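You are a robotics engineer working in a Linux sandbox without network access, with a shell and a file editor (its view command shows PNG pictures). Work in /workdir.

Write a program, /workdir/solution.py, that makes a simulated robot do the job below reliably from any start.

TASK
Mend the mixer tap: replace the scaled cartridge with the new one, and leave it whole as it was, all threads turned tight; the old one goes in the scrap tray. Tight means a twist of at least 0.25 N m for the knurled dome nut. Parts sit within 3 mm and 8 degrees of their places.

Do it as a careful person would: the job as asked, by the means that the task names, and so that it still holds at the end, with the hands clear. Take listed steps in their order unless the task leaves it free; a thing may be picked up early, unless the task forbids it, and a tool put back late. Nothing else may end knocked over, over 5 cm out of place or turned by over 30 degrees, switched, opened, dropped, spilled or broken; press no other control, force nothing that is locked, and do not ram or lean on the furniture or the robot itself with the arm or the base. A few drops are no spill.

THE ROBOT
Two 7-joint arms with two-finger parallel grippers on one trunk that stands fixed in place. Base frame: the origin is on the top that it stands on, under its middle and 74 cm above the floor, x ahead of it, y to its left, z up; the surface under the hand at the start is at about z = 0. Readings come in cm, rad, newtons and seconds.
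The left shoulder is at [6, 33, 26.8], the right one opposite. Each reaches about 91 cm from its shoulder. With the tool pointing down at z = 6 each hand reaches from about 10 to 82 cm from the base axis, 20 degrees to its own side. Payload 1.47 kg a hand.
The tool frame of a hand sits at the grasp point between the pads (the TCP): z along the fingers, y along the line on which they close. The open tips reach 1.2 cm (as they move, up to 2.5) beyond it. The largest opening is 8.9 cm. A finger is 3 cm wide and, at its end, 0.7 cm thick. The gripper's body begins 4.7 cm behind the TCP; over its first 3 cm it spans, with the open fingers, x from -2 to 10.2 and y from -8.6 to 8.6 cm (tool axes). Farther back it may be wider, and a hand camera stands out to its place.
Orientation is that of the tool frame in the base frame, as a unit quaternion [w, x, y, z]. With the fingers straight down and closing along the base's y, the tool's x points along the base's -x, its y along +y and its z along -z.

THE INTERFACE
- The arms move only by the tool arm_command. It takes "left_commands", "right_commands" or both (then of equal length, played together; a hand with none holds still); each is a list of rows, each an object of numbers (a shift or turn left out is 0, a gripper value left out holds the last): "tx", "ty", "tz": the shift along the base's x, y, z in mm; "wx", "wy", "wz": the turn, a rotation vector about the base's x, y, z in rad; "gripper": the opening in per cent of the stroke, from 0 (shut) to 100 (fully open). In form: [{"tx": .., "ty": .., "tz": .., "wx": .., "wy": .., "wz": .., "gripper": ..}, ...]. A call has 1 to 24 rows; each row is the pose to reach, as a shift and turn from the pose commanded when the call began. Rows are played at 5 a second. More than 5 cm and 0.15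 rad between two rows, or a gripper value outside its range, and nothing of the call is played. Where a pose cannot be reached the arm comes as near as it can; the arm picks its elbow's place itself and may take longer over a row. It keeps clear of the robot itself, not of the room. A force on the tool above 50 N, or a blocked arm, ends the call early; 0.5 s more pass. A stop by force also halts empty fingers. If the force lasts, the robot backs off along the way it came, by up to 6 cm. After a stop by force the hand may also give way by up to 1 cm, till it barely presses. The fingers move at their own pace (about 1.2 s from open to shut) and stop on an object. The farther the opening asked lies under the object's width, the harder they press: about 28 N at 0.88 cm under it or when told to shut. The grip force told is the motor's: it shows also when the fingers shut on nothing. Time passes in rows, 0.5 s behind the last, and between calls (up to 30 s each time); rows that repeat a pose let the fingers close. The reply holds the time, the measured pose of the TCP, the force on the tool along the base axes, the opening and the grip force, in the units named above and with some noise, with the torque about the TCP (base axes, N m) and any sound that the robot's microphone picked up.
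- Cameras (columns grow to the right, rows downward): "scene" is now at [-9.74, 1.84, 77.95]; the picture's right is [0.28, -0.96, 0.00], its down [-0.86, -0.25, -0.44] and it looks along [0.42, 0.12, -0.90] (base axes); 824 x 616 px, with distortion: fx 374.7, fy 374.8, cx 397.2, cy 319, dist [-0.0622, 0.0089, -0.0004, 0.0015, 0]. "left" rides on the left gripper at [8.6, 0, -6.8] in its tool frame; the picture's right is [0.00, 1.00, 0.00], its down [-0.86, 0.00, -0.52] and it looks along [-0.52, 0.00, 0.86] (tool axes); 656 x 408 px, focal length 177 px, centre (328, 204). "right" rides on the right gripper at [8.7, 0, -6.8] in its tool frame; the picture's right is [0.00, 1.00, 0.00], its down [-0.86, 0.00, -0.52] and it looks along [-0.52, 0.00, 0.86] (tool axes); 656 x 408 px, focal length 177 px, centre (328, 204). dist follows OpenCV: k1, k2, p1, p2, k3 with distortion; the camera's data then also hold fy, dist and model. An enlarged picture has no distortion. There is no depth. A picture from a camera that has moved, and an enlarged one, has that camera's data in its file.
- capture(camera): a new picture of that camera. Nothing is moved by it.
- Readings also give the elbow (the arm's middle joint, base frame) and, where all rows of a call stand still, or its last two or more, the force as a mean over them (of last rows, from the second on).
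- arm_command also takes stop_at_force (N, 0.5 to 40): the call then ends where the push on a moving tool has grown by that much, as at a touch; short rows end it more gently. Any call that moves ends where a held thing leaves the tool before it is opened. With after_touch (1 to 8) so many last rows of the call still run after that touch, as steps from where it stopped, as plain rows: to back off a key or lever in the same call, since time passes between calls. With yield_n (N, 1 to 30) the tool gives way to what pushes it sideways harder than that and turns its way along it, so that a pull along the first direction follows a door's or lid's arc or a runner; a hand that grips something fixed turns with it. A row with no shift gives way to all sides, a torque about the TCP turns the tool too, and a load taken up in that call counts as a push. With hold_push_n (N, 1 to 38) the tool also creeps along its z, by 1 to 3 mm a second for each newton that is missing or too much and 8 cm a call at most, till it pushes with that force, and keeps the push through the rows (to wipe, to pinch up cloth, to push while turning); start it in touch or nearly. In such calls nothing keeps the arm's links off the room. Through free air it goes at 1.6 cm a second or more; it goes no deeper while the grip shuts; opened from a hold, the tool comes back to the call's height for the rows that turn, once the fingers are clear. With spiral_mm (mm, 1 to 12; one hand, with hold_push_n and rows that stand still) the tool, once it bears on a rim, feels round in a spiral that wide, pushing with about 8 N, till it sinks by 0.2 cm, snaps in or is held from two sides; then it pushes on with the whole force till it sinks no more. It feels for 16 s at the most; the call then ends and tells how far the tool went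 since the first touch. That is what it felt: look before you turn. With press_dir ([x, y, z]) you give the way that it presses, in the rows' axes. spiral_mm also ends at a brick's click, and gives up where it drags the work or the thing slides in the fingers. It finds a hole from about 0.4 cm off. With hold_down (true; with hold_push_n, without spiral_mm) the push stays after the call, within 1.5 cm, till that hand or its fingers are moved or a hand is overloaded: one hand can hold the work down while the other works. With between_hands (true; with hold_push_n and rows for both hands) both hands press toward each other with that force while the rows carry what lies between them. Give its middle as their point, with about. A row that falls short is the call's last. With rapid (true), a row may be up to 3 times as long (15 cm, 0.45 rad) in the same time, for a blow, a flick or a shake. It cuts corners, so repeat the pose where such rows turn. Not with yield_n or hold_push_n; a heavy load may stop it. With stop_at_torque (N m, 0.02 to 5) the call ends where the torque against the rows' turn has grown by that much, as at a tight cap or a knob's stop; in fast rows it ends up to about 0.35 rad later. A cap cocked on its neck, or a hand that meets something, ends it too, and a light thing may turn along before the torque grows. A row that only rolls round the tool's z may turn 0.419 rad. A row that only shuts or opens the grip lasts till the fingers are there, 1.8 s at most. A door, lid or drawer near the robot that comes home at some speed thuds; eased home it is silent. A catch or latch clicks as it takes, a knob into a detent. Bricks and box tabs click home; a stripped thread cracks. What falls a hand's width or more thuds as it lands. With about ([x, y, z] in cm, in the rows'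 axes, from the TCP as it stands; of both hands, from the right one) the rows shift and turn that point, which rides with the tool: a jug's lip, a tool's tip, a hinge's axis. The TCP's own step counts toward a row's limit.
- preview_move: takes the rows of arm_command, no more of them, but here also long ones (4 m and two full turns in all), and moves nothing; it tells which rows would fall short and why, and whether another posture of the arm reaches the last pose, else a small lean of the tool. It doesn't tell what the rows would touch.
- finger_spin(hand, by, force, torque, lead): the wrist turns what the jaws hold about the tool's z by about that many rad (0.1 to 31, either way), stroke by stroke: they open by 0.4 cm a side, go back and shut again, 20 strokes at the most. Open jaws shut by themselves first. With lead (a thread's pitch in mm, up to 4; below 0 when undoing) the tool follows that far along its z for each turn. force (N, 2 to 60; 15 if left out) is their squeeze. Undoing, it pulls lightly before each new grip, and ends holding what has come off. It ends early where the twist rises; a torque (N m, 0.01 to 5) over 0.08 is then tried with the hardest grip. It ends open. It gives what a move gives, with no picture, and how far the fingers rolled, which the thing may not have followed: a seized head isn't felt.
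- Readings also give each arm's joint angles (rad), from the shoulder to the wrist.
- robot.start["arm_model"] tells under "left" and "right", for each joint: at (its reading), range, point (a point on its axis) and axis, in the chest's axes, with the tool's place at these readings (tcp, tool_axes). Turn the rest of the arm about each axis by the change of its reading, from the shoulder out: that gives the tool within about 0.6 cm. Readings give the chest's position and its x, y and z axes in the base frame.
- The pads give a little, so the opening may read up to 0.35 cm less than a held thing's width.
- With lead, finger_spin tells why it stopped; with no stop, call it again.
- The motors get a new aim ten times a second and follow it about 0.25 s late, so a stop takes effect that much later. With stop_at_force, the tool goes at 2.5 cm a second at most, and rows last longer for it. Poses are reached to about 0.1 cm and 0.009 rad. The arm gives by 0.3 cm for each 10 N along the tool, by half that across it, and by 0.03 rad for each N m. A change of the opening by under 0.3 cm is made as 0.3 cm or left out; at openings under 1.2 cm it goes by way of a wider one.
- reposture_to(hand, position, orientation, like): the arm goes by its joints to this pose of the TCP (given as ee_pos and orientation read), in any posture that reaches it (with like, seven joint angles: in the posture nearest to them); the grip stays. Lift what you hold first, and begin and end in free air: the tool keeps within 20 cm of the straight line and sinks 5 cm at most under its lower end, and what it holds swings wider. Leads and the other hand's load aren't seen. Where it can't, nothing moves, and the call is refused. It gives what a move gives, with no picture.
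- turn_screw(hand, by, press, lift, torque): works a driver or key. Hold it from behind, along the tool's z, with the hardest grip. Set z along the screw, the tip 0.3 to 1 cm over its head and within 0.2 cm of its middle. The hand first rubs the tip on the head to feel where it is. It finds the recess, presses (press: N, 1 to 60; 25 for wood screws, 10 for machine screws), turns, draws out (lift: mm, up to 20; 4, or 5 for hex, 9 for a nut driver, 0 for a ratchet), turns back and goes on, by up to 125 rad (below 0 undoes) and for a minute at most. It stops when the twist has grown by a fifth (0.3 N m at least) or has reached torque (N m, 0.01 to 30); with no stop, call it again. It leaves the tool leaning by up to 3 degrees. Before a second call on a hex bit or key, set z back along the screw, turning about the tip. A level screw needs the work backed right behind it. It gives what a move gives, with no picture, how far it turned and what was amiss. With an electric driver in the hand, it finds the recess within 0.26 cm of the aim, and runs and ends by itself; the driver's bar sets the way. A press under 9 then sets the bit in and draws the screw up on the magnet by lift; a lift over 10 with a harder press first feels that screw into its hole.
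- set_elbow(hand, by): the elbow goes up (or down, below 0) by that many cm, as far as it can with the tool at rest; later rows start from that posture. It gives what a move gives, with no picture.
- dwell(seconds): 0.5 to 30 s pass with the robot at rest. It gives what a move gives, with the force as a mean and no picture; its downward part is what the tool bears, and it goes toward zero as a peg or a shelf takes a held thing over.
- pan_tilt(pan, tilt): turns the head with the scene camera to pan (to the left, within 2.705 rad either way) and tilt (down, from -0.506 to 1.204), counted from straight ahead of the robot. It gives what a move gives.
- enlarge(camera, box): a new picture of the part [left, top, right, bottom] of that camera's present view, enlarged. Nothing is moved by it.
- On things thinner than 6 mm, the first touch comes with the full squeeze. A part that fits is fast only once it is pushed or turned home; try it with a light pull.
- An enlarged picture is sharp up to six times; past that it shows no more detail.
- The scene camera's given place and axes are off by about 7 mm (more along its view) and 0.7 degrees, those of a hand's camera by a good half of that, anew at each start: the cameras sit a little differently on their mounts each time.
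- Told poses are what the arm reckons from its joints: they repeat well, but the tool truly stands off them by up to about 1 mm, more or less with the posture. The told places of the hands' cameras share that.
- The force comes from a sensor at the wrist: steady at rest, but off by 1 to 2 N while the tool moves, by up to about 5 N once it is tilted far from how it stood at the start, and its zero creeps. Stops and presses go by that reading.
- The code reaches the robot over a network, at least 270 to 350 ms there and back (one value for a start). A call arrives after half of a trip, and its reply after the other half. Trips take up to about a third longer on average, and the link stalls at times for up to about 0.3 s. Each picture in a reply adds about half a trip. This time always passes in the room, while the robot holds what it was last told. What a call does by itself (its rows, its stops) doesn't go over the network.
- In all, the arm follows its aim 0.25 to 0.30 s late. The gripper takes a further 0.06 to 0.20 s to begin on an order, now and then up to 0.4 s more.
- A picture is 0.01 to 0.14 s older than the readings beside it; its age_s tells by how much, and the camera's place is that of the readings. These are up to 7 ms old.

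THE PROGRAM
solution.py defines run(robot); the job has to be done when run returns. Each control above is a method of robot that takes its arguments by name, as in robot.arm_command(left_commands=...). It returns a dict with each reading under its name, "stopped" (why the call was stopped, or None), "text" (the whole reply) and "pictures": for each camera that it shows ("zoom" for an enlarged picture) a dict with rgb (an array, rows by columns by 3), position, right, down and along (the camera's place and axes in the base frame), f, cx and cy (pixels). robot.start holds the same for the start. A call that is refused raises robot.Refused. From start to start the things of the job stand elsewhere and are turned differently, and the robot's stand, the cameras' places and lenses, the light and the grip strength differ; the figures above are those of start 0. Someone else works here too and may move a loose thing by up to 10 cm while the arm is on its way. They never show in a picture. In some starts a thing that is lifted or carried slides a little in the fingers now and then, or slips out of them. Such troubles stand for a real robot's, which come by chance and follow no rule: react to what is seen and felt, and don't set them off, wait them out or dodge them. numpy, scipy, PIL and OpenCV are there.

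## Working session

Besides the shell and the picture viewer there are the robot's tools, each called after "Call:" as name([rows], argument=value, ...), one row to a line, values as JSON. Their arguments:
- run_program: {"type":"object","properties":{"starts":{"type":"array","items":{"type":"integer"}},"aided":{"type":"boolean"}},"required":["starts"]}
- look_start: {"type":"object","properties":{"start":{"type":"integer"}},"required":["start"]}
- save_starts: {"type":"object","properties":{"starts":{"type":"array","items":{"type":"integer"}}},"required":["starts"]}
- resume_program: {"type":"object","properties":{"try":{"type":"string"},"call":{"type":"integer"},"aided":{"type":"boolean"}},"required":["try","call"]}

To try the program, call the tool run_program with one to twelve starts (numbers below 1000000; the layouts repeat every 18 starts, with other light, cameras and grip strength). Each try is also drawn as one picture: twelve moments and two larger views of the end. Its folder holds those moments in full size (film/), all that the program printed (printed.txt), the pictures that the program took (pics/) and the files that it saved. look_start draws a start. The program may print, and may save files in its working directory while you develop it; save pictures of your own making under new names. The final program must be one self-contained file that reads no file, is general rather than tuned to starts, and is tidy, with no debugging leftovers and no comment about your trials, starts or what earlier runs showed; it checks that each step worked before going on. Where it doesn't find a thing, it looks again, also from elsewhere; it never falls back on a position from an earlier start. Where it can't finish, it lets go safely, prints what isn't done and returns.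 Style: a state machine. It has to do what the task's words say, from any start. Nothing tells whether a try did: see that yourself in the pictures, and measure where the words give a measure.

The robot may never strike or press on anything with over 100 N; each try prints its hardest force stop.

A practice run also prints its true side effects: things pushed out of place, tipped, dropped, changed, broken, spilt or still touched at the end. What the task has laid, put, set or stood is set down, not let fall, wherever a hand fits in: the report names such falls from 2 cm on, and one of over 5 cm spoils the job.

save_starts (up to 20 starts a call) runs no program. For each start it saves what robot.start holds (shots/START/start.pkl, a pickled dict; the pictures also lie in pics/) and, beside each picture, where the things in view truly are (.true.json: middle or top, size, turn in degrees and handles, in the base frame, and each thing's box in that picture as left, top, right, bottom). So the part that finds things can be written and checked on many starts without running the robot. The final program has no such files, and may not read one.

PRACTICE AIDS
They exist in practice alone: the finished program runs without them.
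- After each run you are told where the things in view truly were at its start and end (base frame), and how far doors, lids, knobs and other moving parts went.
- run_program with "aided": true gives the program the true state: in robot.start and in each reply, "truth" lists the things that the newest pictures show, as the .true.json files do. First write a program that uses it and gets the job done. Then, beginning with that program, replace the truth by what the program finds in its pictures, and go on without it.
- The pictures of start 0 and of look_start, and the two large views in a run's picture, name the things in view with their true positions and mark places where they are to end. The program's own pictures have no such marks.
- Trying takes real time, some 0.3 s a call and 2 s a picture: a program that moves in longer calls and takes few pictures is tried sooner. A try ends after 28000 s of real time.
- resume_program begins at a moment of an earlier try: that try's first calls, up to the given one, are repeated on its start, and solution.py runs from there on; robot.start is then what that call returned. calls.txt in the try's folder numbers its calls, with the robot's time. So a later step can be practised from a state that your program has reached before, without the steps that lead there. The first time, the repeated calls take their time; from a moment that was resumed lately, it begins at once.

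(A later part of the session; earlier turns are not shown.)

```bash
cd /workdir; cat src/g_hands.py
```

```text
# ---------------------------------------------------------------- handling

TRIES = 12
MOST_PUSH = 40.0
GIVE = 0.013


class Hands:
    """What the arms can do: go about, look for things, take parts, set them down and press them."""

    def __init__(self, link, room, eyes):
        self.link, self.room, self.eyes = link, room, eyes
        self.main = room.arms[0]

    # going about

    def check(self, arm, stopped=None):
        """Raises a setback where the load has gone or a move met something."""
        if arm.held and (arm.opening < arm.hold.width - 0.55 or "left the tool" in (stopped or "")):
            name = arm.held
            self.link.call("dwell", seconds=2.0)
            if arm.opening < 0.4:
                self.room.last_seen[name], arm.held, arm.hold = arm.load_pose, None, None
                raise Setback(f"the {NAMES[name]} slipped out of the fingers")
            arm.hold = arm.hold._replace(width=arm.opening, square=False)
            raise Setback(f"the {NAMES[name]} shifted in the fingers")
        if stopped:
            raise Setback(f"a move was stopped: {stopped}")

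    def move(self, arm, goal, step=3.0, **options):
        self.check(arm, arm.line(goal, step, **options))

    def feel(self, arm, goal, force, step=0.3):
        """Moves slowly toward a pose; tells whether something was met on the way."""
        stopped = arm.line(goal, step, stop_at_force=force)
        met = "as much as was asked" in (stopped or "")
        self.check(arm, None if met else stopped)
        return met

    def settle(self, arm, joints=None):
        gap = self.room.gap(moved_balls(arm.aim, arm.end_balls(arm.opening)))
        arm.settle(np.clip(gap / 2, 0.15, 1.5), joints)
        self.check(arm)

    def travel(self, arm, goal, opening=None, then=()):
        """Takes a hand to a pose, if there is a clear way and it can then go on to some more poses."""
        legs = self.room.path(arm, goal, max(arm.opening, opening or 0))
        if legs is None or not arm.can_follow([*legs[0], *legs[1], *then], opening):
            return False
        for leg in legs:
            self.check(arm, arm.play(leg, opening))
            self.settle(arm)
        if apart(arm.pose, goal)[0] > 0.5:
            raise Setback("the arm fell short of its goal")
        return True

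    def travel_to_any(self, arm, goals, opening=None):
        return any(self.travel(arm, goal, opening) for goal in itertools.islice(goals, TRIES))

    def back_away(self, arm):
        """Shifts or rolls a hand that the robot will not raise, toward where it has more room."""
        balls, guard = arm.end_balls(arm.opening), guard_balls(arm.opening)
        for _ in range(4):
            if arm.aim[2, 3] > 30 or arm.can_follow([shift(z=8) @ arm.aim]):
                return
            tools = [shift(*step) @ arm.aim for step in circle(1.5, count=8)]
            tools += [arm.aim @ turn(z=roll) for roll in (-0.4, 0.4)]
            tools = [tool for tool in tools if self.room.gap(moved_balls(tool, balls)) > 0] + [arm.aim]
            arm.line(max(tools, key=lambda tool: self.room.robot_gap(
                arm, moved_balls(tool, balls), moved_balls(tool, guard))), 0.5, stop_at_force=5)

    def retire(self, arm, places):
        """Takes an arm up and out of the way of work at some places."""
        for tool, joints in self.room.retreats(arm, places)[:TRIES]:
            if self.travel(arm, tool, STROKE):
                self.settle(arm, joints)
                return

    # looking

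    def go_look(self, arm, points, rolls, stand):
        """Brings a hand's camera to where it sees some points, at one of some rolls and near a stand from them."""
        centre, hidden = points.mean(0) * [1, 1, 0], self.room.hider(without=arm)
        options = []
        for (rank, roll), change in itertools.product(enumerate(rolls), grid((0, -6, 6, 14), (0, -6, 6), (0, 4, 9))):
            tool = standing(*centre, arm.polar(centre)[1] + roll) @ shift(*stand + change) @ DOWN
            strain = self.room.strain(arm, tool, STROKE)
            if strain is not None and self.room.gap(moved_balls(tool, hand_balls(STROKE))) > 3:
                view = self.eyes.foreseen(arm.side, tool)
                seen = view.shows(view.project(points), 15) & ~hidden(view, points)
                options.append((strain + 8 * (1 - seen.mean()) + 0.2 * rank + 0.15 * np.linalg.norm(change), tool))
        return self.travel_to_any(arm, cheapest(options), STROKE)

    def outlooks(self, near):
        """Moves the cameras to one outlook after another, at first round a pose if there is one."""
        yield
        height = 28 if {"tap", "leaflet"} <= self.room.poses.keys() else 36
        other = self.room.other(self.main)
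        areas = [] if near is None else [(self.main, place_of(near))]
        areas += [(arm, arm.shoulder + circle(32, count=6)[i]) for i in (0, 1, -1) for arm in (self.main, other)]
        for arm, centre in areas:
            self.link.call("pan_tilt", pan=float(np.arctan2(centre[1], centre[0] + 10)), tilt=1.1)
            for roll in (0.0, 2.0, -2.0):
                points = self.room.ground(centre + np.r_[circle(8, count=8), circle(16, count=8)], "tap")
                if self.go_look(arm, points + [0, 0, 1.5], roll + np.array([0, 0.4, -0.4]), np.array([10, 0, height])):
                    if height > 30:
                        self.room.mat.add(self.eyes.wide(arm.side))
                    yield
            if arm is other:
                self.retire(arm, [self.main.shoulder + [25, 0, 0], [25, 0, 0]])

    def inspect(self, name, pose, height):
        """What the working hand's camera shows of a thing near a pose, from a good place at some height."""
        self.room.poses[name], points = pose, carry(pose, SHAPES[name].points[::4])
        try:
            self.go_look(self.main, points, np.radians([0, 45, -45, 90, -90, 135, -135]), np.array([6, 0, height]))
        finally:
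            self.room.last_seen[name] = self.room.poses.pop(name)
        return self.eyes.examine(name, self.main.side, pose)

    def search(self, name, near):
        """Looks for a thing everywhere and from many places; a calibrated camera has to confirm what the others see."""
        duds = []
        for count, _ in enumerate(self.outlooks(near)):
            sighting = self.eyes.seek(name, near, duds)
            if self.main.side in self.eyes.calibrated and sighting.merit > 0.8 * CREDIBLE:
                closer = self.inspect(name, sighting.pose, 22)
                if closer.merit > CREDIBLE:
                    return closer.pose
                if sighting.merit > CERTAIN:
                    return sighting.pose
                duds.append(sighting.pose)
            elif sighting.merit > max(CREDIBLE, 0.6 - 0.05 * count):
                return sighting.pose
        raise Impasse(f"the {NAMES[name]} is nowhere to be seen")

    def find(self, name, arm=None):
        """Measures a thing with an arm's camera where it should be, or else searches for it."""
        room = self.room
        expected = room.last_seen[name] = room.poses.pop(name, room.last_seen.get(name))
        sighting = self.eyes.examine(name, arm.side, expected) if arm else Sighting(0.0, expected)
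        room.poses[name] = sighting.pose if sighting.merit > CREDIBLE else self.search(name, expected)

    def look_at(self, name, height):
        """Takes the working hand to a good view of a thing, and measures it anew."""
        expected = self.room.poses[name]
        sighting = self.inspect(name, expected, height)
        self.room.poses[name] = sighting.pose if sighting.merit > CREDIBLE else self.search(name, expected)

    def calibrate(self, arm, name):
        """Looks at the tap from all round with an arm's camera to learn how that is mounted; gives the tap's pose."""
        tap, shots = self.room.poses["tap"], []
        points = carry(tap, SHAPES[name].points[::3])
        for roll, stand in ((-1.9, (-2, 4, 23)), (-0.6, (5, -4, 25)), (0.6, (-2, -4, 23)), (1.9, (5, 4, 25))):
            if self.go_look(arm, points, roll + np.array([0, 0.3, -0.3, 0.6, -0.6]), np.array(stand)):
                hidden = self.room.hider(*("tap", *PARTS) if name == "whole" else ["tap"])
                for area in (circle(8, 1.0), circle(3, SHAPES[name].corners[:, 2].max() - 1.5)):
                    shots.append((self.eyes.close_up(arm.side, carry(tap, area), 1.5), hidden))
        if len(shots) < 4:
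            raise Setback("the tap cannot be seen from enough sides")
        return self.eyes.calibrate(arm.side, SHAPES[name], shots)

    # taking

    def take(self, arm, name, rate):
        """Grips a part in the way that rates best, after a last look at it; tells whether there was a way."""
        for attempt in range(5):
            expected = self.room.poses[name]
            for grip in itertools.islice(self.room.grips(arm, name, rate), TRIES):
                tool = expected @ grip.tool
                if self.travel(arm, tool @ shift(z=-HOVER), grip.width + SPARE_OPENING, then=[tool]):
                    break
            else:
                return False
            seated = self.room.on_tap(name) and self.room.misfit(name).aside < 1e-6
            if not seated and (attempt == 0 or self.eyes.has_sight_of(arm, name)):
                self.find(name, arm)
            distance, angle = apart(tool, self.room.poses[name] @ grip.tool)
            if distance < 0.6 and angle < 0.15 and apart(arm.aim, tool)[0] < HOVER + 1:
                self.close_on(arm, name, grip)
                return True
        raise Setback(f"the {NAMES[name]} is not where it was seen")

    def close_on(self, arm, name, grip):
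        tool = self.room.poses[name] @ grip.tool
        self.move(arm, tool @ shift(z=-HOVER))
        met = self.feel(arm, tool, 6, step=1.0) and apart(arm.pose, tool)[0] > 0.25
        if not met:
            arm.grip(0)
        self.room.last_seen[name] = self.room.poses.pop(name)
        if met or abs(arm.opening - grip.width) > 0.4:
            arm.grip(grip.width + SPARE_OPENING)
            self.move(arm, tool @ shift(z=-HOVER))
            raise Setback(f"the fingers missed the {NAMES[name]}")
        arm.held, arm.hold = name, grip

    def lift(self, arm):
        """Raises the load, gently while it is on the tap."""
        name, pose = arm.held, arm.load_pose
        rise = CLEAR_HEIGHT[name] + 0.5 - pose[2, 3] if self.room.over_tap(pose) else 0.0
        if rise > 0 and self.feel(arm, shift(z=rise) @ arm.aim, 10 if name == "nut" else MOST_PUSH):
            raise Setback(f"the {NAMES[name]} does not come off")
        self.move(arm, shift(z=1.0 if rise > 0 else 2.5) @ arm.aim, 1.0)

    # setting down

    def bring_over(self, arm, poses, height):
        """Carries the load to some height over the first of some poses that can be reached, and gives that pose."""
        for pose in itertools.islice(poses, TRIES):
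            tool = pose @ arm.hold.tool
            if self.travel(arm, shift(z=height) @ tool, then=[tool]):
                return pose
        raise Setback(f"there is no way to bring the {NAMES[arm.held]} to its place")

    def lower(self, arm, pose, free):
        """Lowers the load to a pose till it touches, by feel from some height on; gives the height that is left."""
        self.eyes.measure_load(arm)
        tool = pose @ arm.hold.tool
        self.move(arm, shift(z=max(free, arm.aim[2, 3] - tool[2, 3])) @ tool)
        self.move(arm, shift(z=free) @ tool)
        self.feel(arm, shift(z=-1.0) @ tool, 4)
        return arm.pose[2, 3] - tool[2, 3]

    def release(self, arm):
        """Opens the fingers and draws the hand back."""
        name, opening = arm.held, arm.opening + SPARE_OPENING
        self.room.poses[name], arm.held, arm.hold = arm.load_pose, None, None
        arm.grip(opening)
        self.move(arm, arm.aim @ shift(z=-HOVER), 1.5)

    def set_down(self, arm, pose):
        name = arm.held
        if self.lower(arm, pose, 1.2) > 0.8:
            raise Setback(f"something is in the way of the {NAMES[name]}")
        self.release(arm)
        self.find(name, arm)

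    def park(self, arm):
        """Stands the load, as upright as its grip allows, on a bare place where the working hand can take it."""
        name, grip = arm.held, arm.hold
        pose = stance(name, grip)
        pose = level_stance(name, arm.load_pose) if pose is None else pose
        spots = self.room.free_spots(self.main, name)
        for _ in range(4):
            placed = self.bring_over(arm, (each for _, each in self.room.placings(arm, name, grip, pose, spots, 2.5)), 7.5)
            under = carry(placed, SHAPES[name].corners[::3]) * [1, 1, 0]
            if self.eyes.shows_mat(arm.side, (under[:, None] + circle(1.5, count=4)).reshape(-1, 3)):
                self.set_down(arm, placed)
                return
            spots = [spot for spot in spots if np.linalg.norm(spot[:2] - placed[:2, 3]) > 10]
        raise Setback(f"there is no bare place for the {NAMES[name]}")

    # getting a part into the right grip

    def fetch(self, name, rate):
        """Takes a part up in the working hand, after standing it elsewhere or otherwise as long as no grip rates."""
        for _ in range(6):
            if self.take(self.main, name, rate):
                self.lift(self.main)
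                return
            self.rearrange(name)
        raise Setback(f"the {NAMES[name]} cannot be got into the right grip")

    def rearrange(self, name):
        def rate(grip):
            pose = stance(name, grip)
            return None if pose is None else 8 * tilt_of(pose) + 4 * carry(pose, SHAPES[name].middle)[2]

        if self.take(self.main, name, rate):
            self.lift(self.main)
            self.park(self.main)
            return
        other = self.room.other(self.main)
        places = [place_of(self.room.poses[each]) for each in ("tap", name)]
        self.retire(self.main, places)
        try:
            if other.side not in self.eyes.calibrated:
                self.calibrate(other, "tap")
            if not self.take(other, name, rate):
                raise Setback(f"the {NAMES[name]} lies where no hand can take it")
            self.lift(other)
            self.park(other)
        finally:
            if not other.held:
                self.retire(other, [place_of(pose) for pose in self.room.poses.values()])

    # pressing

    def press(self, arm, enough):
        """Pushes down step by step, giving way sideways, till enough(push) holds or the push is as hard as is safe."""
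        zero, felt = arm.force_at_rest(), np.zeros(3)
        for _ in range(30):
            if enough(felt[2]) or felt[2] > MOST_PUSH:
                break
            sink = np.clip(0.03 * (MOST_PUSH + 2 - felt[2]), 0.05, 0.25 if arm.held else 0.12)
            self.check(arm, arm.play([shift(*GIVE * felt[:2], -sink) @ arm.aim] * 3))
            felt = arm.force - zero
        self.check(arm, arm.play([arm.pose] * 3))


# ---------------------------------------------------------------- turning the nut

PITCH, THREAD_LENGTH = 0.15, 0.6
MOST_TURNING = 45.0
SNUG_TWIST, ENOUGH_TWIST, FULL_TWIST = 0.1, 0.32, 0.42


class Strokes:
    """Turns the nut in the working hand by rolls of the wrist, following its thread, with a new grip for each roll."""

    def __init__(self, hands, way):
        self.hands, self.arm, self.way = hands, hands.main, way
        self.axis, self.opening, self.done, self.turned = self.arm.aim, self.arm.opening + 1.1, 0.0, 0.0
        self.first, self.last = -self.room_to_roll(-way), self.room_to_roll(way)

    def room_to_roll(self, way):
        arm, room, tools = self.arm, self.hands.room, []
        for roll in way * np.arange(0.2, 5.5, 0.2):
            tool = self.axis @ turn(z=-roll)
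            if abs(arm.roll(self.axis) + roll) > 2.55 or room.strain(arm, tool, self.opening) is None:
                break
            tools.append(tool)
        while tools and not arm.can_follow(tools, self.opening):
            del tools[-2:]
        return 0.2 * len(tools)

    def pose(self, done, turned):
        """The tool's pose when a stroke has gone so far, and the nut has been turned by so much in all."""
        rise = min(THREAD_LENGTH, turned * PITCH / (2 * np.pi))
        return shift(z=self.way * rise) @ self.axis @ turn(z=-self.way * done)

    def roll(self, goal, step, **options):
        """Rolls the wrist to a place in the stroke, with the nut if it is held; tells whether the twist stopped it."""
        if self.last - self.first < 0.55:
            raise Setback("the hand has no room to turn the dome nut")
        held, middle = bool(self.arm.held), (self.first + self.last) / 2
        gains = np.linspace(0, goal - self.done, 2 + int(abs(goal - self.done) / step))[1:]
        stopped = self.arm.play([self.pose(self.done + gain, self.turned + held * gain) for gain in gains], **options)
        done = middle + wrapped(self.way * (yaw_of(self.arm.aim) - yaw_of(self.axis)) - middle)
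        self.done, self.turned = done, self.turned + held * (done - self.done)
        if stopped == "out of reach":
            self.first, self.last = (self.first, done - 0.25) if gains[0] > 0 else (done + 0.25, self.last)
            return self.roll(np.clip(done, self.first, self.last), step)
        twisted = "torque grew" in (stopped or "")
        self.hands.check(self.arm, None if twisted else stopped)
        return twisted

    def grip_anew(self):
        arm, room, grip = self.arm, self.hands.room, self.arm.hold
        room.poses["nut"], arm.held, arm.hold = arm.load_pose, None, None
        arm.grip(self.opening)
        self.roll(self.first, 0.4)
        arm.grip(0)
        room.last_seen["nut"], arm.held, arm.hold = room.poses.pop("nut"), "nut", grip

    def undo(self):
        """Turns till a light pull, free of any side load, lifts the nut; tells whether it came to that."""
        arm = self.arm
        while self.turned < MOST_TURNING:
            self.roll(self.last, 0.4)
            self.hands.move(arm, shift(*GIVE * arm.force_at_rest()[:2]) @ arm.aim)
            if not self.hands.feel(arm, shift(z=1.0) @ arm.aim, 8, step=0.1):
                return True
            self.hands.move(arm, self.pose(self.done, self.turned))
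            self.grip_anew()
        return False

    def tighten(self):
        """Runs the nut down, then turns on in small steps till it is tight; gives the twist that it withstood."""
        zero = np.median([self.twist_at(self.done) for _ in range(3)])
        while self.turned < MOST_TURNING:
            twisted = self.roll(self.last, 0.07, stop_at_torque=0.2)
            if self.done > self.last - 0.35:
                self.grip_anew()
            elif twisted:
                twists = []
                while len(twists) < 3 or (SNUG_TWIST < np.median(twists[-3:]) < FULL_TWIST and len(twists) < 11):
                    twists.append(self.twist_at(self.done + 0.03) - zero)
                if (twist := np.median(twists[-5:] if len(twists) == 11 else twists[-3:])) > ENOUGH_TWIST:
                    return twist
        return 0.0

    def twist_at(self, goal):
        self.roll(goal, 0.1)
        return self.arm.reading("moment")[2]
```

```bash
cd /workdir; cat src/h_job.py; cat dev/hooks.py dev/x21.py dev/build.sh dev/pr.sh
```

```text
# ---------------------------------------------------------------- the job

MOST_VISITS = 7
STEPS = {"survey": "finding the things", "measure_tap": "measuring the tap", "remove_lever": "taking the lever off",
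         "remove_nut": "undoing the dome nut", "scrap_old": "putting the scaled cartridge in the tray",
         "fit_cartridge": "fitting the new cartridge", "fit_nut": "setting the dome nut on",
         "tighten_nut": "tightening the dome nut", "fit_lever": "setting the lever on",
         "latch_lever": "pressing the lever home", "inspect": "the last look"}


class Job:
    """A state machine: each state is a method that does one step, checks it and names the next state."""

    def __init__(self, robot):
        self.link = Link(robot)
        self.room = Room([Arm(self.link, side) for side in ("right", "left")])
        self.eyes = Eyes(self.link, self.room)
        self.hands = Hands(self.link, self.room, self.eyes)
        self.mended = False

    @property
    def arm(self):
        return self.hands.main

    def run(self):
        state, visits, shaken = "survey", Counter(), False
        while state != "done" and visits[state] < MOST_VISITS:
            visits[state] += 1
            try:
                if shaken:
                    self.take_stock()
                state, shaken = getattr(self, state)(), False
            except Setback as setback:
                print(f"Setback in {STEPS[state]}: {setback}.")
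                shaken = True
            except Impasse as impasse:
                print(f"Giving up in {STEPS[state]}: {impasse}.")
                break
        self.withdraw()
        if state == "done":
            print("The tap is mended.")
        else:
            print("Not done:", "; ".join(list(STEPS.values())[list(STEPS).index(state):]))

    def empty(self, arm):
        """Lets go of a part where it sits on the tap, else sets it down on the mat."""
        pose = arm.load_pose
        if self.room.over_tap(pose) and pose[2, 3] < SEAT_HEIGHT[arm.held] + 0.8:
            self.hands.release(arm)
        else:
            self.hands.lift(arm)
            self.hands.park(arm)

    def take_stock(self):
        """After a setback: empties the hands and finds the things that have gone."""
        for arm in self.room.arms:
            self.hands.back_away(arm)
            if arm.held:
                self.empty(arm)
        for name in (*PARTS, "tray") if "tap" in self.room.poses else ():
            if name not in self.room.poses:
                self.hands.find(name)

    def withdraw(self):
        """Leaves both hands empty and clear of the things."""
        for arm in self.room.arms:
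            try:
                if arm.held:
                    self.empty(arm)
            except (Setback, Impasse):
                if arm.held:
                    arm.line(shift(z=-arm.aim[2, 3]) @ arm.aim, 0.5, stop_at_force=4)
                    arm.held = None
                    arm.grip(arm.opening + SPARE_OPENING)
            if arm.aim[2, 3] < 30:
                arm.line(shift(z=30 - arm.aim[2, 3]) @ arm.aim, stop_at_force=10)

    def fetch_to_fit(self, name):
        """Takes a part in a grip with which it can be fitted, holds it over the tap and lowers it till it touches."""
        def rate(grip):
            return next(self.room.seatings(self.arm, name, grip), [None])[0] if grip.square else None

        self.hands.fetch(name, rate)
        rim = CLEAR_HEIGHT[name] - SEAT_HEIGHT[name]
        seats = (seat for _, seat in self.room.seatings(self.arm, name, self.arm.hold))
        seat = self.hands.bring_over(self.arm, seats, rim + 1.5)
        return self.hands.lower(self.arm, seat, rim + 0.6)

    def take_nut_to_turn(self):
        """Grips the nut on the tap where the hand has room to roll both ways."""
        def rate(grip):
            tools = [self.room.poses["nut"] @ grip.tool @ turn(z=roll) for roll in (-0.8, -0.4, 0.4, 0.8)]
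            return sum(3 for tool in tools if self.room.strain(self.arm, tool, grip.width + 1.1, ["nut"]) is None)

        if not self.hands.take(self.arm, "nut", lambda grip: rate(grip) if grip.square else None):
            raise Setback("the dome nut is out of reach")

    def height_left(self, name):
        return self.arm.load_pose[2, 3] - SEAT_HEIGHT[name]

    def feel_for_hole(self):
        stopped = self.arm.play([self.arm.aim] * 3, hold_push_n=8, spiral_mm=3)
        self.hands.check(self.arm, stopped if "left the tool" in (stopped or "") else None)

    def let_go_and_look(self, name):
        self.hands.release(self.arm)
        self.hands.find(name, self.arm)

    def sits(self, name, up):
        return self.room.on_tap(name) and self.room.misfit(name).within(up)

    # the states

    def survey(self):
        room = self.room
        for camera in CAMERAS:
            room.mat.add(self.eyes.wide(camera))
        for name in ("leaflet", "whole", "tray", "new"):
            if name not in room.poses:
                self.hands.find(name)
        room.set_tap(room.poses.pop("whole"))
        return "measure_tap"

    def measure_tap(self):
        room = self.room
        work = [place_of(room.poses[name]) for name in ("tap", "tap", "tap", "tray", "new")]
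        self.hands.main, idle = sorted(room.arms, key=lambda arm: sum(
            max(0, 25 - reach, reach - 58) + 0.01 * abs(reach - 40) for reach, _ in map(arm.polar, work)))
        self.hands.retire(idle, work)
        room.set_tap(self.hands.calibrate(self.arm, "whole"))
        self.hands.look_at("leaflet", 34)
        return "remove_lever"

    def remove_lever(self):
        if self.room.on_tap("lever"):
            self.hands.fetch("lever", lambda grip: 0.0 if grip.square else 10.0)
            self.hands.park(self.arm)
        return "remove_nut"

    def remove_nut(self):
        if self.room.on_tap("nut"):
            self.take_nut_to_turn()
            if not Strokes(self.hands, 1).undo():
                self.let_go_and_look("nut")
                raise Setback("the dome nut is still on its thread")
            self.hands.lift(self.arm)
            self.hands.park(self.arm)
        return "scrap_old"

    def scrap_old(self):
        room, arm = self.room, self.arm

        def placings(grip):
            pose = level_stance("old", room.poses["old"] if "old" in room.poses else arm.load_pose)
            return room.placings(arm, "old", grip, pose, room.tray_spots(), 0.5)

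        if not room.in_tray("old"):
            self.hands.fetch("old", lambda grip: next(placings(grip), [None])[0])
            for _ in range(3):
                tray = room.poses["tray"]
                pose = self.hands.bring_over(arm, (each for _, each in placings(arm.hold)), 7.5)
                sighting = self.eyes.examine("tray", arm.side, tray)
                if sighting.merit < CREDIBLE:
                    room.last_seen["tray"] = room.poses.pop("tray")
                    raise Setback("the scrap tray is not where it was")
                room.poses["tray"] = sighting.pose
                if apart(tray, sighting.pose)[0] < 0.5:
                    break
            self.hands.set_down(arm, pose)
            if not room.in_tray("old"):
                raise Setback("the scaled cartridge is not in the tray")
        return "inspect" if self.mended else "fit_cartridge"

    def fit_cartridge(self):
        if not self.sits("new", 0.2):
            if self.fetch_to_fit("new") > 2.6:
                self.feel_for_hole()
            if self.height_left("new") > 2.6:
                raise Setback("the new cartridge does not find the bore")
            self.hands.press(self.arm, lambda push: push > 25 and self.height_left("new") < 0.15)
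            self.let_go_and_look("new")
            if not self.sits("new", 0.2):
                raise Setback("the new cartridge is not down in its seat")
        return "fit_nut"

    def fit_nut(self):
        if not self.sits("nut", 0.8):
            if self.fetch_to_fit("nut") > 0.85:
                self.feel_for_hole()
            self.let_go_and_look("nut")
            if not self.sits("nut", 0.8):
                raise Setback("the dome nut does not sit square on its thread")
        return "tighten_nut"

    def tighten_nut(self):
        room = self.room
        room.poses["nut"] = shift(z=room.misfit("nut").up) @ room.seat("nut")
        self.take_nut_to_turn()
        twist = Strokes(self.hands, -1).tighten()
        self.let_go_and_look("nut")
        if twist < ENOUGH_TWIST or not self.sits("nut", 0.35):
            print("The dome nut did not run down tight; it is taken off again.")
            return "remove_nut"
        print(f"The dome nut withstands {twist:.2f} N m.")
        return "fit_lever"

    def fit_lever(self):
        if not self.sits("lever", 0.6):
            if self.fetch_to_fit("lever") > 1.0:
                self.feel_for_hole()
            self.let_go_and_look("lever")
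            if not self.sits("lever", 0.6):
                raise Setback("the lever does not sit on the stem")
        return "latch_lever"

    def latch_lever(self):
        room, arm = self.room, self.arm
        top = room.seat("lever") @ shift(z=2.56 + tip_reach(0))
        tools = cheapest((strain if strain is None else strain + abs(np.sin(yaw)), tool)
                         for yaw in np.radians(range(0, 360, 30)) for tool in [top @ turn(z=yaw) @ DOWN]
                         for strain in [room.strain(arm, tool, 0, ["lever"])])
        if not self.hands.travel_to_any(arm, [shift(z=2.5) @ tool for tool in tools]):
            raise Setback("the lever is out of reach")
        arm.grip(0)
        self.link.sounds.clear()
        if self.hands.feel(arm, shift(z=-3.0) @ arm.aim, 3):
            self.hands.press(arm, lambda push: self.link.heard("snap"))
        self.hands.move(arm, shift(z=2.5) @ arm.aim)
        arm.grip(STROKE)
        self.hands.find("lever", arm)
        if not (self.link.heard("snap") or self.lever_holds()) or not self.sits("lever", 0.2):
            return "fit_lever"
        self.mended = True
        return "inspect"

    def lever_holds(self):
        """Tries the lever with a light pull."""
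        if not self.hands.take(self.arm, "lever", lambda grip: 0.0 if grip.square else None):
            raise Setback("the lever is out of reach")
        start, zero = self.arm.aim, self.arm.force_at_rest()
        for rise in np.arange(0.04, 0.3, 0.04):
            self.arm.play([shift(z=rise) @ start] * 3)
            pull = zero[2] - self.arm.force[2]
            if pull > 3.5:
                break
        self.hands.feel(self.arm, start, 8, step=0.1)
        self.let_go_and_look("lever")
        return pull > 3.5 and not self.link.heard("pop")

    def inspect(self):
        self.hands.look_at("old", 22)
        sighting = self.eyes.examine("tray", self.arm.side, self.room.poses["tray"])
        if sighting.merit > CREDIBLE:
            self.room.poses["tray"] = sighting.pose
        return "done" if self.room.in_tray("old") else "scrap_old"


def run(robot):
    Job(robot).run()


# ---- dev hooks
import pickle, traceback, time
np.set_printoptions(precision=2, suppress=True, linewidth=190, legacy='1.25')
LOG, TRUTH, NOW, CAP = [], {}, [0.0], [1500]
TN = {'lever': 'tap lever', 'nut': 'knurled dome nut', 'old': 'scaled cartridge', 'new': 'new cartridge', 'tray': 'scrap tray', 'leaflet': 'leaflet'}
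def say(*a): print(f"[{len(LOG)} t{NOW[0]:.0f}]", *a)
def packed(r):
    return {**r, 'pictures': {k: {**p, 'rgb': cv2.imencode('.png', p['rgb'])[1]} for k, p in r['pictures'].items()}}
def note(r):
    NOW[0] = r.get('t', NOW[0])
    if r['pictures']:
        TRUTH.clear(); TRUTH.update({t['name']: t for t in r.get('truth', [])})
def off(name, P):
    t = TRUTH.get(TN.get(name))
    if P is None: return ''
    txt = f"at {place_of(P)} yaw {np.degrees(yaw_of(P)):.0f} tilt {np.degrees(tilt_of(P)):.0f}"
    if t is None: return txt
    c = carry(P, SHAPES[name].corners); mid = (c.min(0) + c.max(0)) / 2 if t.get('tilt', 0) > 3 else carry(P, SHAPES[name].middle)
    d = np.r_[mid[:2] - t['centre'][:2], c[:, 2].min() - t['foot_top_z'][0]]
    dy = np.degrees(wrapped(yaw_of(P) - np.radians(t['yaw']), PERIOD.get(name, np.pi)))
    return txt + f" | err {d} {dy:.0f}deg truetilt {t.get('tilt')}" + (' BAD' if np.abs(d).max() > 0.3 and name != 'leaflet' else '')
def wrap(cls, name, after=None, before=None):
    old = getattr(cls, name)
    def new(s, *a, **k):
        if before: before(s, *a, **k)
        r = old(s, *a, **k)
        if after: after(r, s, *a, **k)
        return r
    setattr(cls, name, new)
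def after_call(r, s, name, **a):
    LOG.append((name, a, packed(r))); note(r)
    if NOW[0] > CAP[0]: raise RuntimeError('dev time cap')
    heard = [l for l in r['text'].splitlines() if l.startswith('heard')]
    side = a.get('hand') or ('left' if 'left_commands' in a else 'right')
    if name == 'preview_move' and 'fall short' in r['text']: say('   preview:', r['text'].splitlines()[0][:170])
    elif r.get('stopped') or heard:
        say('   ', name, side, 'stopped:', r.get('stopped'), heard, 'p', r.get(side + '_ee_pos'), 'F', r.get(side + '_ft_force'), 'w', r.get(side + '_grip_width'))
wrap(Link, 'call', after_call)
SEEN = []
def record(kind):
    def f(s, *a):
        SEEN.append((kind, len(LOG), [x.side if isinstance(x, Arm) else x for x in a], dict(s.room.poses), {x.side: (x.held, x.hold and tuple(x.hold)) for x in s.room.arms}, dict(s.corrections), list(s.link.pictures)))
    return f
for _n in ('examine', 'measure_load', 'seek'): wrap(Eyes, _n, before=record(_n))
wrap(Eyes, 'examine', lambda r, s, n, c, g: say(f"  examine {n} {c} merit {r.merit:.2f}", off(n, r.pose)))
wrap(Eyes, 'seek', lambda r, s, n, g, d: say(f"  seek {n} merit {r.merit:.2f}"))
wrap(Eyes, 'measure_load', lambda r, s, a: say(f"  load {a.held} seen {r}", off(a.held, a.load_pose)))
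wrap(Eyes, 'shows_mat', lambda r, s, *a: r or say("  NO MAT"))
wrap(Eyes, 'calibrate', lambda r, s, side, sh, shots: say(f"  calibrated {side} {len(shots)} tap {place_of(r)} {np.degrees(yaw_of(r)):.1f}", TRUTH.get(TN['nut'], {}).get('centre'), TRUTH.get(TN['lever'], {}).get('yaw'), place_of(s.corrections[side]), np.degrees(rotvec_of(s.corrections[side]))))
wrap(Hands, 'close_on', lambda r, s, a, n, g: say(f" {a.side} took {n} lean {np.degrees(lean_of(a.pose)):.0f} roll {a.roll(a.pose):.1f} w {a.opening} square {g.square}"))
wrap(Hands, 'lower', lambda r, s, a, p, f: say(f"  lowered {a.held} to {place_of(p)} left {r:.2f}"))
wrap(Hands, 'press', lambda r, s, a, e: say(f"  pressed to {place_of(a.pose)}"))
wrap(Strokes, 'roll', lambda r, s, g, step, **k: s.arm.held and say(f"   stroke done {s.done:.2f} of {s.first:.1f}..{s.last:.1f} turned {s.turned:.2f} M {s.arm.reading('moment')} F {s.arm.force} j {s.arm.reading('joint angles')[2::2]}"))
for _n in [*STEPS, 'take_stock', 'withdraw']: wrap(Job, _n, before=lambda s, _n=_n: say('==', _n, f'cpu {time.process_time():.0f}'))
def run(robot):
    LOG.append(('start', {}, packed(robot.start))); note(robot.start)
    try: main(robot)
    except Exception: print(traceback.format_exc()[-1500:])
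    finally:
        say('END', f'cpu {time.process_time():.0f}'); pickle.dump(LOG, open('log.pkl', 'wb')); pickle.dump(SEEN, open('seen.pkl', 'wb')); print('\n' * 1500)
def main(robot): Job(robot).run()

# staged drops: lets go of parts on purpose while they are carried, to practise the recovery
CAP[0] = 2600
PLAN, WAY = {}, {'left': 0.0, 'state': None}
_play, _close = Arm.play, Hands.close_on
def close_on(s, arm, name, grip):
    _close(s, arm, name, grip); WAY['left'] = 0.0
Hands.close_on = close_on
def play(arm, poses, opening=None, **options):
    limit = PLAN.get((WAY['state'], arm.held))
    if limit is not None and not options and opening is None:
        way, last = WAY['left'], arm.aim
        for i, pose in enumerate(poses):
            way += apart(pose, last)[0]; last = pose
            if way > limit:
                del PLAN[WAY['state'], arm.held]
                _play(arm, poses[:i] + [poses[i]]); say('DROP', arm.held, place_of(arm.load_pose))
                _play(arm, [arm.aim], arm.opening + 2.5); _play(arm, [arm.aim] * 2); _play(arm, [arm.aim], 0)
                return 'the held thing left the tool'
        WAY['left'] = way
    return _play(arm, poses, opening, **options)
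Arm.play = play
for _n in STEPS: wrap(Job, _n, before=lambda s, _n=_n: WAY.update(state=_n))
def main(robot):
    rng = np.random.default_rng(int(robot.start['pictures']['scene']['rgb'].sum()) + SEED)
    keys = [('remove_lever', 'lever'), ('remove_nut', 'nut'), ('scrap_old', 'old'), ('fit_cartridge', 'new'), ('fit_nut', 'nut'), ('fit_lever', 'lever')]
    for k in rng.choice(6, 3, replace=False): PLAN[keys[k]] = rng.uniform(3, 14) if k < 3 else rng.uniform(6, 25)
    say('plan', PLAN)
    Job(robot).run()
SEED = 0
#!/bin/sh
# build.sh [extra dev files...]
cd /workdir; cat src/*.py "$@" > solution.py; python -m py_compile solution.py && rm -rf __pycache__
#!/bin/sh
# pr.sh RUNDIR [grep pattern]
grep -v '^$' /workdir/runs/$1/printed.txt | sed -e 's/stopped in row \([0-9]*\) ([a-z]* hand): /row \1: /' -e 's/the force on the tool changed by as much as was asked.*tool got/TOUCH/' -e 's/; the commanded pose is now the measured one//' -e 's/arm_command //' -e 's/ \[\] / /' | grep -E "${2:-.}" | cut -c1-200
```

```bash
cd /workdir; dev/pr.sh 026_start3 | grep -v stroke | head -90
```

```text
[1 t0] plan {('fit_cartridge', 'new'): 19.821621232525956, ('scrap_old', 'old'): 4.757459223491527, ('fit_nut', 'nut'): 17.547045285296388}
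[1 t0] == survey cpu 1
[2 t0]   examine leaflet scene merit 0.67 at [52.61  5.07  0.46] yaw -70 tilt 1 | err [-0.46  0.68 -0.07] -1deg truetilt 0
[3 t0]   examine leaflet left merit 0.92 at [52.97  4.92  0.01] yaw -69 tilt 0 | err [-0.11  0.29 -0.13] -0deg truetilt 0
[3 t0]   seek leaflet merit 0.92
[4 t0]   examine whole left merit 0.86 at [22.93 15.22 -0.02] yaw 0 tilt 0
[4 t0]   seek whole merit 0.86
[5 t0]   examine tray right merit 0.97 at [ 29.18 -14.19   0.02] yaw 94 tilt 0 | err [-0.01 -0.3  -0.03] 1deg truetilt 0
[5 t0]   seek tray merit 0.97
[6 t0]   examine new scene merit 0.72 at [14.89 23.98  0.01] yaw -68 tilt 0 | err [-0.8   0.39  0.01] 2deg truetilt 0 BAD
[6 t0]   seek new merit 0.72
[6 t0] == measure_tap cpu 8
[39 t55]   calibrated right 8 tap [22.97 15.03 -0.  ] 0.1 [23.0, 15.0, 10.9] 0.0 [ 0.35  0.25 -0.15] [-0.15 -0.1   0.19]
[45 t66]   examine leaflet right merit 0.81 at [52.8   4.79  0.31] yaw -69 tilt 1 | err [-0.11  0.18  0.13] -0deg truetilt 0
[45 t66] == remove_lever cpu 14
[53 t81]  right took lever lean 0 roll 0.3 w 3.8 square True
[54 t83]     right stopped: None ['heard: pop'] p [22.93, 15.02, 17.43] F [-0.1, 0.5, -1.5] w 3.8
[61 t90]   load lever seen True at [34.58  4.42  7.62] yaw -9 tilt 0 | err [0.04 0.16 0.11] -0deg truetilt 0
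[64 t95]     right stopped: row 6: TOUCH p [34.5, 4.28, 2.69] F [0.2, 0.4, 0.6] w 3.8
[64 t95]   lowered lever to [34.56  4.36  0.  ] left 0.06
[67 t98]   examine lever right merit 0.87 at [34.54  4.35  0.04] yaw -9 tilt 0 | err [-0.    0.08  0.04] -0deg truetilt 0
[67 t98] == remove_nut cpu 14
[74 t110]  right took nut lean 0 roll 0.1 w 5.28 square True
[80 t116]     right stopped: row 5: TOUCH p [22.98, 14.98, 12.21] F [-0.1, 0.1, -0.2] w 5.28
[88 t132]     right stopped: row 4: TOUCH p [23.05, 15.04, 12.36] F [1.3, 0.4, -1.6] w 5.28
[96 t148]     right stopped: row 5: TOUCH p [23.01, 15.05, 12.47] F [1.3, 0.4, -0.1] w 5.28
[104 t164]     right stopped: row 6: TOUCH p [23.02, 15.03, 12.61] F [1.3, -0.3, -0.1] w 5.24
[112 t179]     right stopped: row 6: TOUCH p [23.05, 15.06, 12.73] F [0.9, -0.6, -0.4] w 5.28
[129 t210]   load nut seen True at [ 44.22 -24.88   7.56] yaw -33 tilt 0 | err [0.23 0.13 0.04] -0deg truetilt 0
[132 t215]     right stopped: row 6: TOUCH p [43.82, -25.06, 2.55] F [0.5, 0.4, 0.0] w 5.28
[132 t215]   lowered nut to [ 44. -25.   0.] left 0.06
[135 t218]   examine nut right merit 0.97 at [ 43.9  -24.99   0.09] yaw -30 tilt 0 | err [0.01 0.02 0.07] -0deg truetilt 0
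[135 t218] == scrap_old cpu 15
[143 t233]  right took old lean 0 roll 0.3 w 1.0 square True
[147 t239] DROP old [24.44 12.51 13.73]
Setback in putting the scaled cartridge in the tray: the scaled cartridge slipped out of the fingers.
[151 t246] == take_stock cpu 16
[156 t246]   examine old right merit 0.24 at [22.4  15.39  8.29] yaw 18 tilt 19 | err [-11.95  -1.21   7.72] -70deg truetilt 0 BAD
[157 t246]   examine old right merit 0.73 at [35.19 17.15  0.02] yaw 85 tilt 0 | err [-0.1   0.07  0.01] -3deg truetilt 0
[157 t246]   seek old merit 0.73
[162 t258]   examine old right merit 0.67 at [35.23 17.15  0.01] yaw 86 tilt 0 | err [-0.06  0.05  0.01] -2deg truetilt 0
[162 t258] == scrap_old cpu 20
[167 t266]   examine old right merit 0.84 at [35.3  17.22  0.01] yaw 88 tilt 0 | err [-0.    0.11  0.01] -0deg truetilt 0
[170 t272]  right took old lean 0 roll 0.5 w 1.0 square True
[177 t281]   examine tray right merit 0.83 at [ 29.07 -13.96   0.  ] yaw 93 tilt 0 | err [-0.13 -0.06 -0.  ] 0deg truetilt 0
[178 t281]   load old seen True at [ 29.16 -14.2    7.96] yaw 39 tilt 0 | err [ 0.07  0.02 -0.05] 0deg truetilt 0
[181 t286]     right stopped: row 7: TOUCH p [29.2, -14.13, 7.36] F [0.1, 0.3, 1.0] w 1.0
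[181 t286]   lowered old to [ 29.18 -14.19   0.42] left -0.05
[184 t289]   examine old right merit 0.85 at [ 29.17 -14.21   0.41] yaw 40 tilt 0 | err [-0.02  0.08  0.  ] 1deg truetilt 0
[184 t289] == fit_cartridge cpu 22
[190 t300]   examine new right merit 0.79 at [15.7  23.54  0.03] yaw -70 tilt 0 | err [-0.01 -0.05  0.02] -0deg truetilt 0
[195 t307]   examine new right merit 0.80 at [15.76 23.62  0.01] yaw -70 tilt 0 | err [0.06 0.01 0.  ] -0deg truetilt 0
[198 t313]  right took new lean 0 roll -1.0 w 1.0 square True
[201 t318] DROP new [20.37 18.58 13.69]
Setback in fitting the new cartridge: the new cartridge slipped out of the fingers.
[205 t325] == take_stock cpu 23
[210 t325]   examine new right merit 0.24 at [22.66 15.28  7.77] yaw 3 tilt 2 | err [  6.25 -12.38   8.6 ] -29deg truetilt 90 BAD
[211 t325]   examine new right merit 0.77 at [18.11 24.96  1.65] yaw -146 tilt 89 | err [ 0.39 -0.28  0.82] 2deg truetilt 90 BAD
[211 t325]   seek new merit 0.77
[215 t335]   examine new right merit 0.75 at [18.13 25.06  1.6 ] yaw -146 tilt 88 | err [ 0.4  -0.18  0.77] 2deg truetilt 90 BAD
[215 t335] == fit_cartridge cpu 27
[246 t383]   calibrated left 8 tap [23.09 15.   -0.  ] 0.0 [43.9, -25.0, 1.3] -9.0 [-0.28  0.42  0.18] [ 0.34 -0.08  0.17]
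Setback in fitting the new cartridge: the new cartridge lies where no hand can take it.
[253 t398] == take_stock cpu 32
[253 t398] == fit_cartridge cpu 32
Setback in fitting the new cartridge: the new cartridge lies where no hand can take it.
[263 t412] == take_stock cpu 33
[263 t412] == fit_cartridge cpu 33
Setback in fitting the new cartridge: the new cartridge lies where no hand can take it.
[273 t426] == take_stock cpu 35
[273 t426] == fit_cartridge cpu 35
Setback in fitting the new cartridge: the new cartridge lies where no hand can take it.
[283 t440] == take_stock cpu 37
[283 t440] == fit_cartridge cpu 37
Setback in fitting the new cartridge: the new cartridge lies where no hand can take it.
[293 t454] == take_stock cpu 38
[293 t454] == fit_cartridge cpu 38
Setback in fitting the new cartridge: the new cartridge lies where no hand can take it.
[303 t468] == withdraw cpu 40
Not done: fitting the new cartridge; setting the dome nut on; tightening the dome nut; setting the lever on; pressing the lever home; the last look
[303 t468] END cpu 40
```

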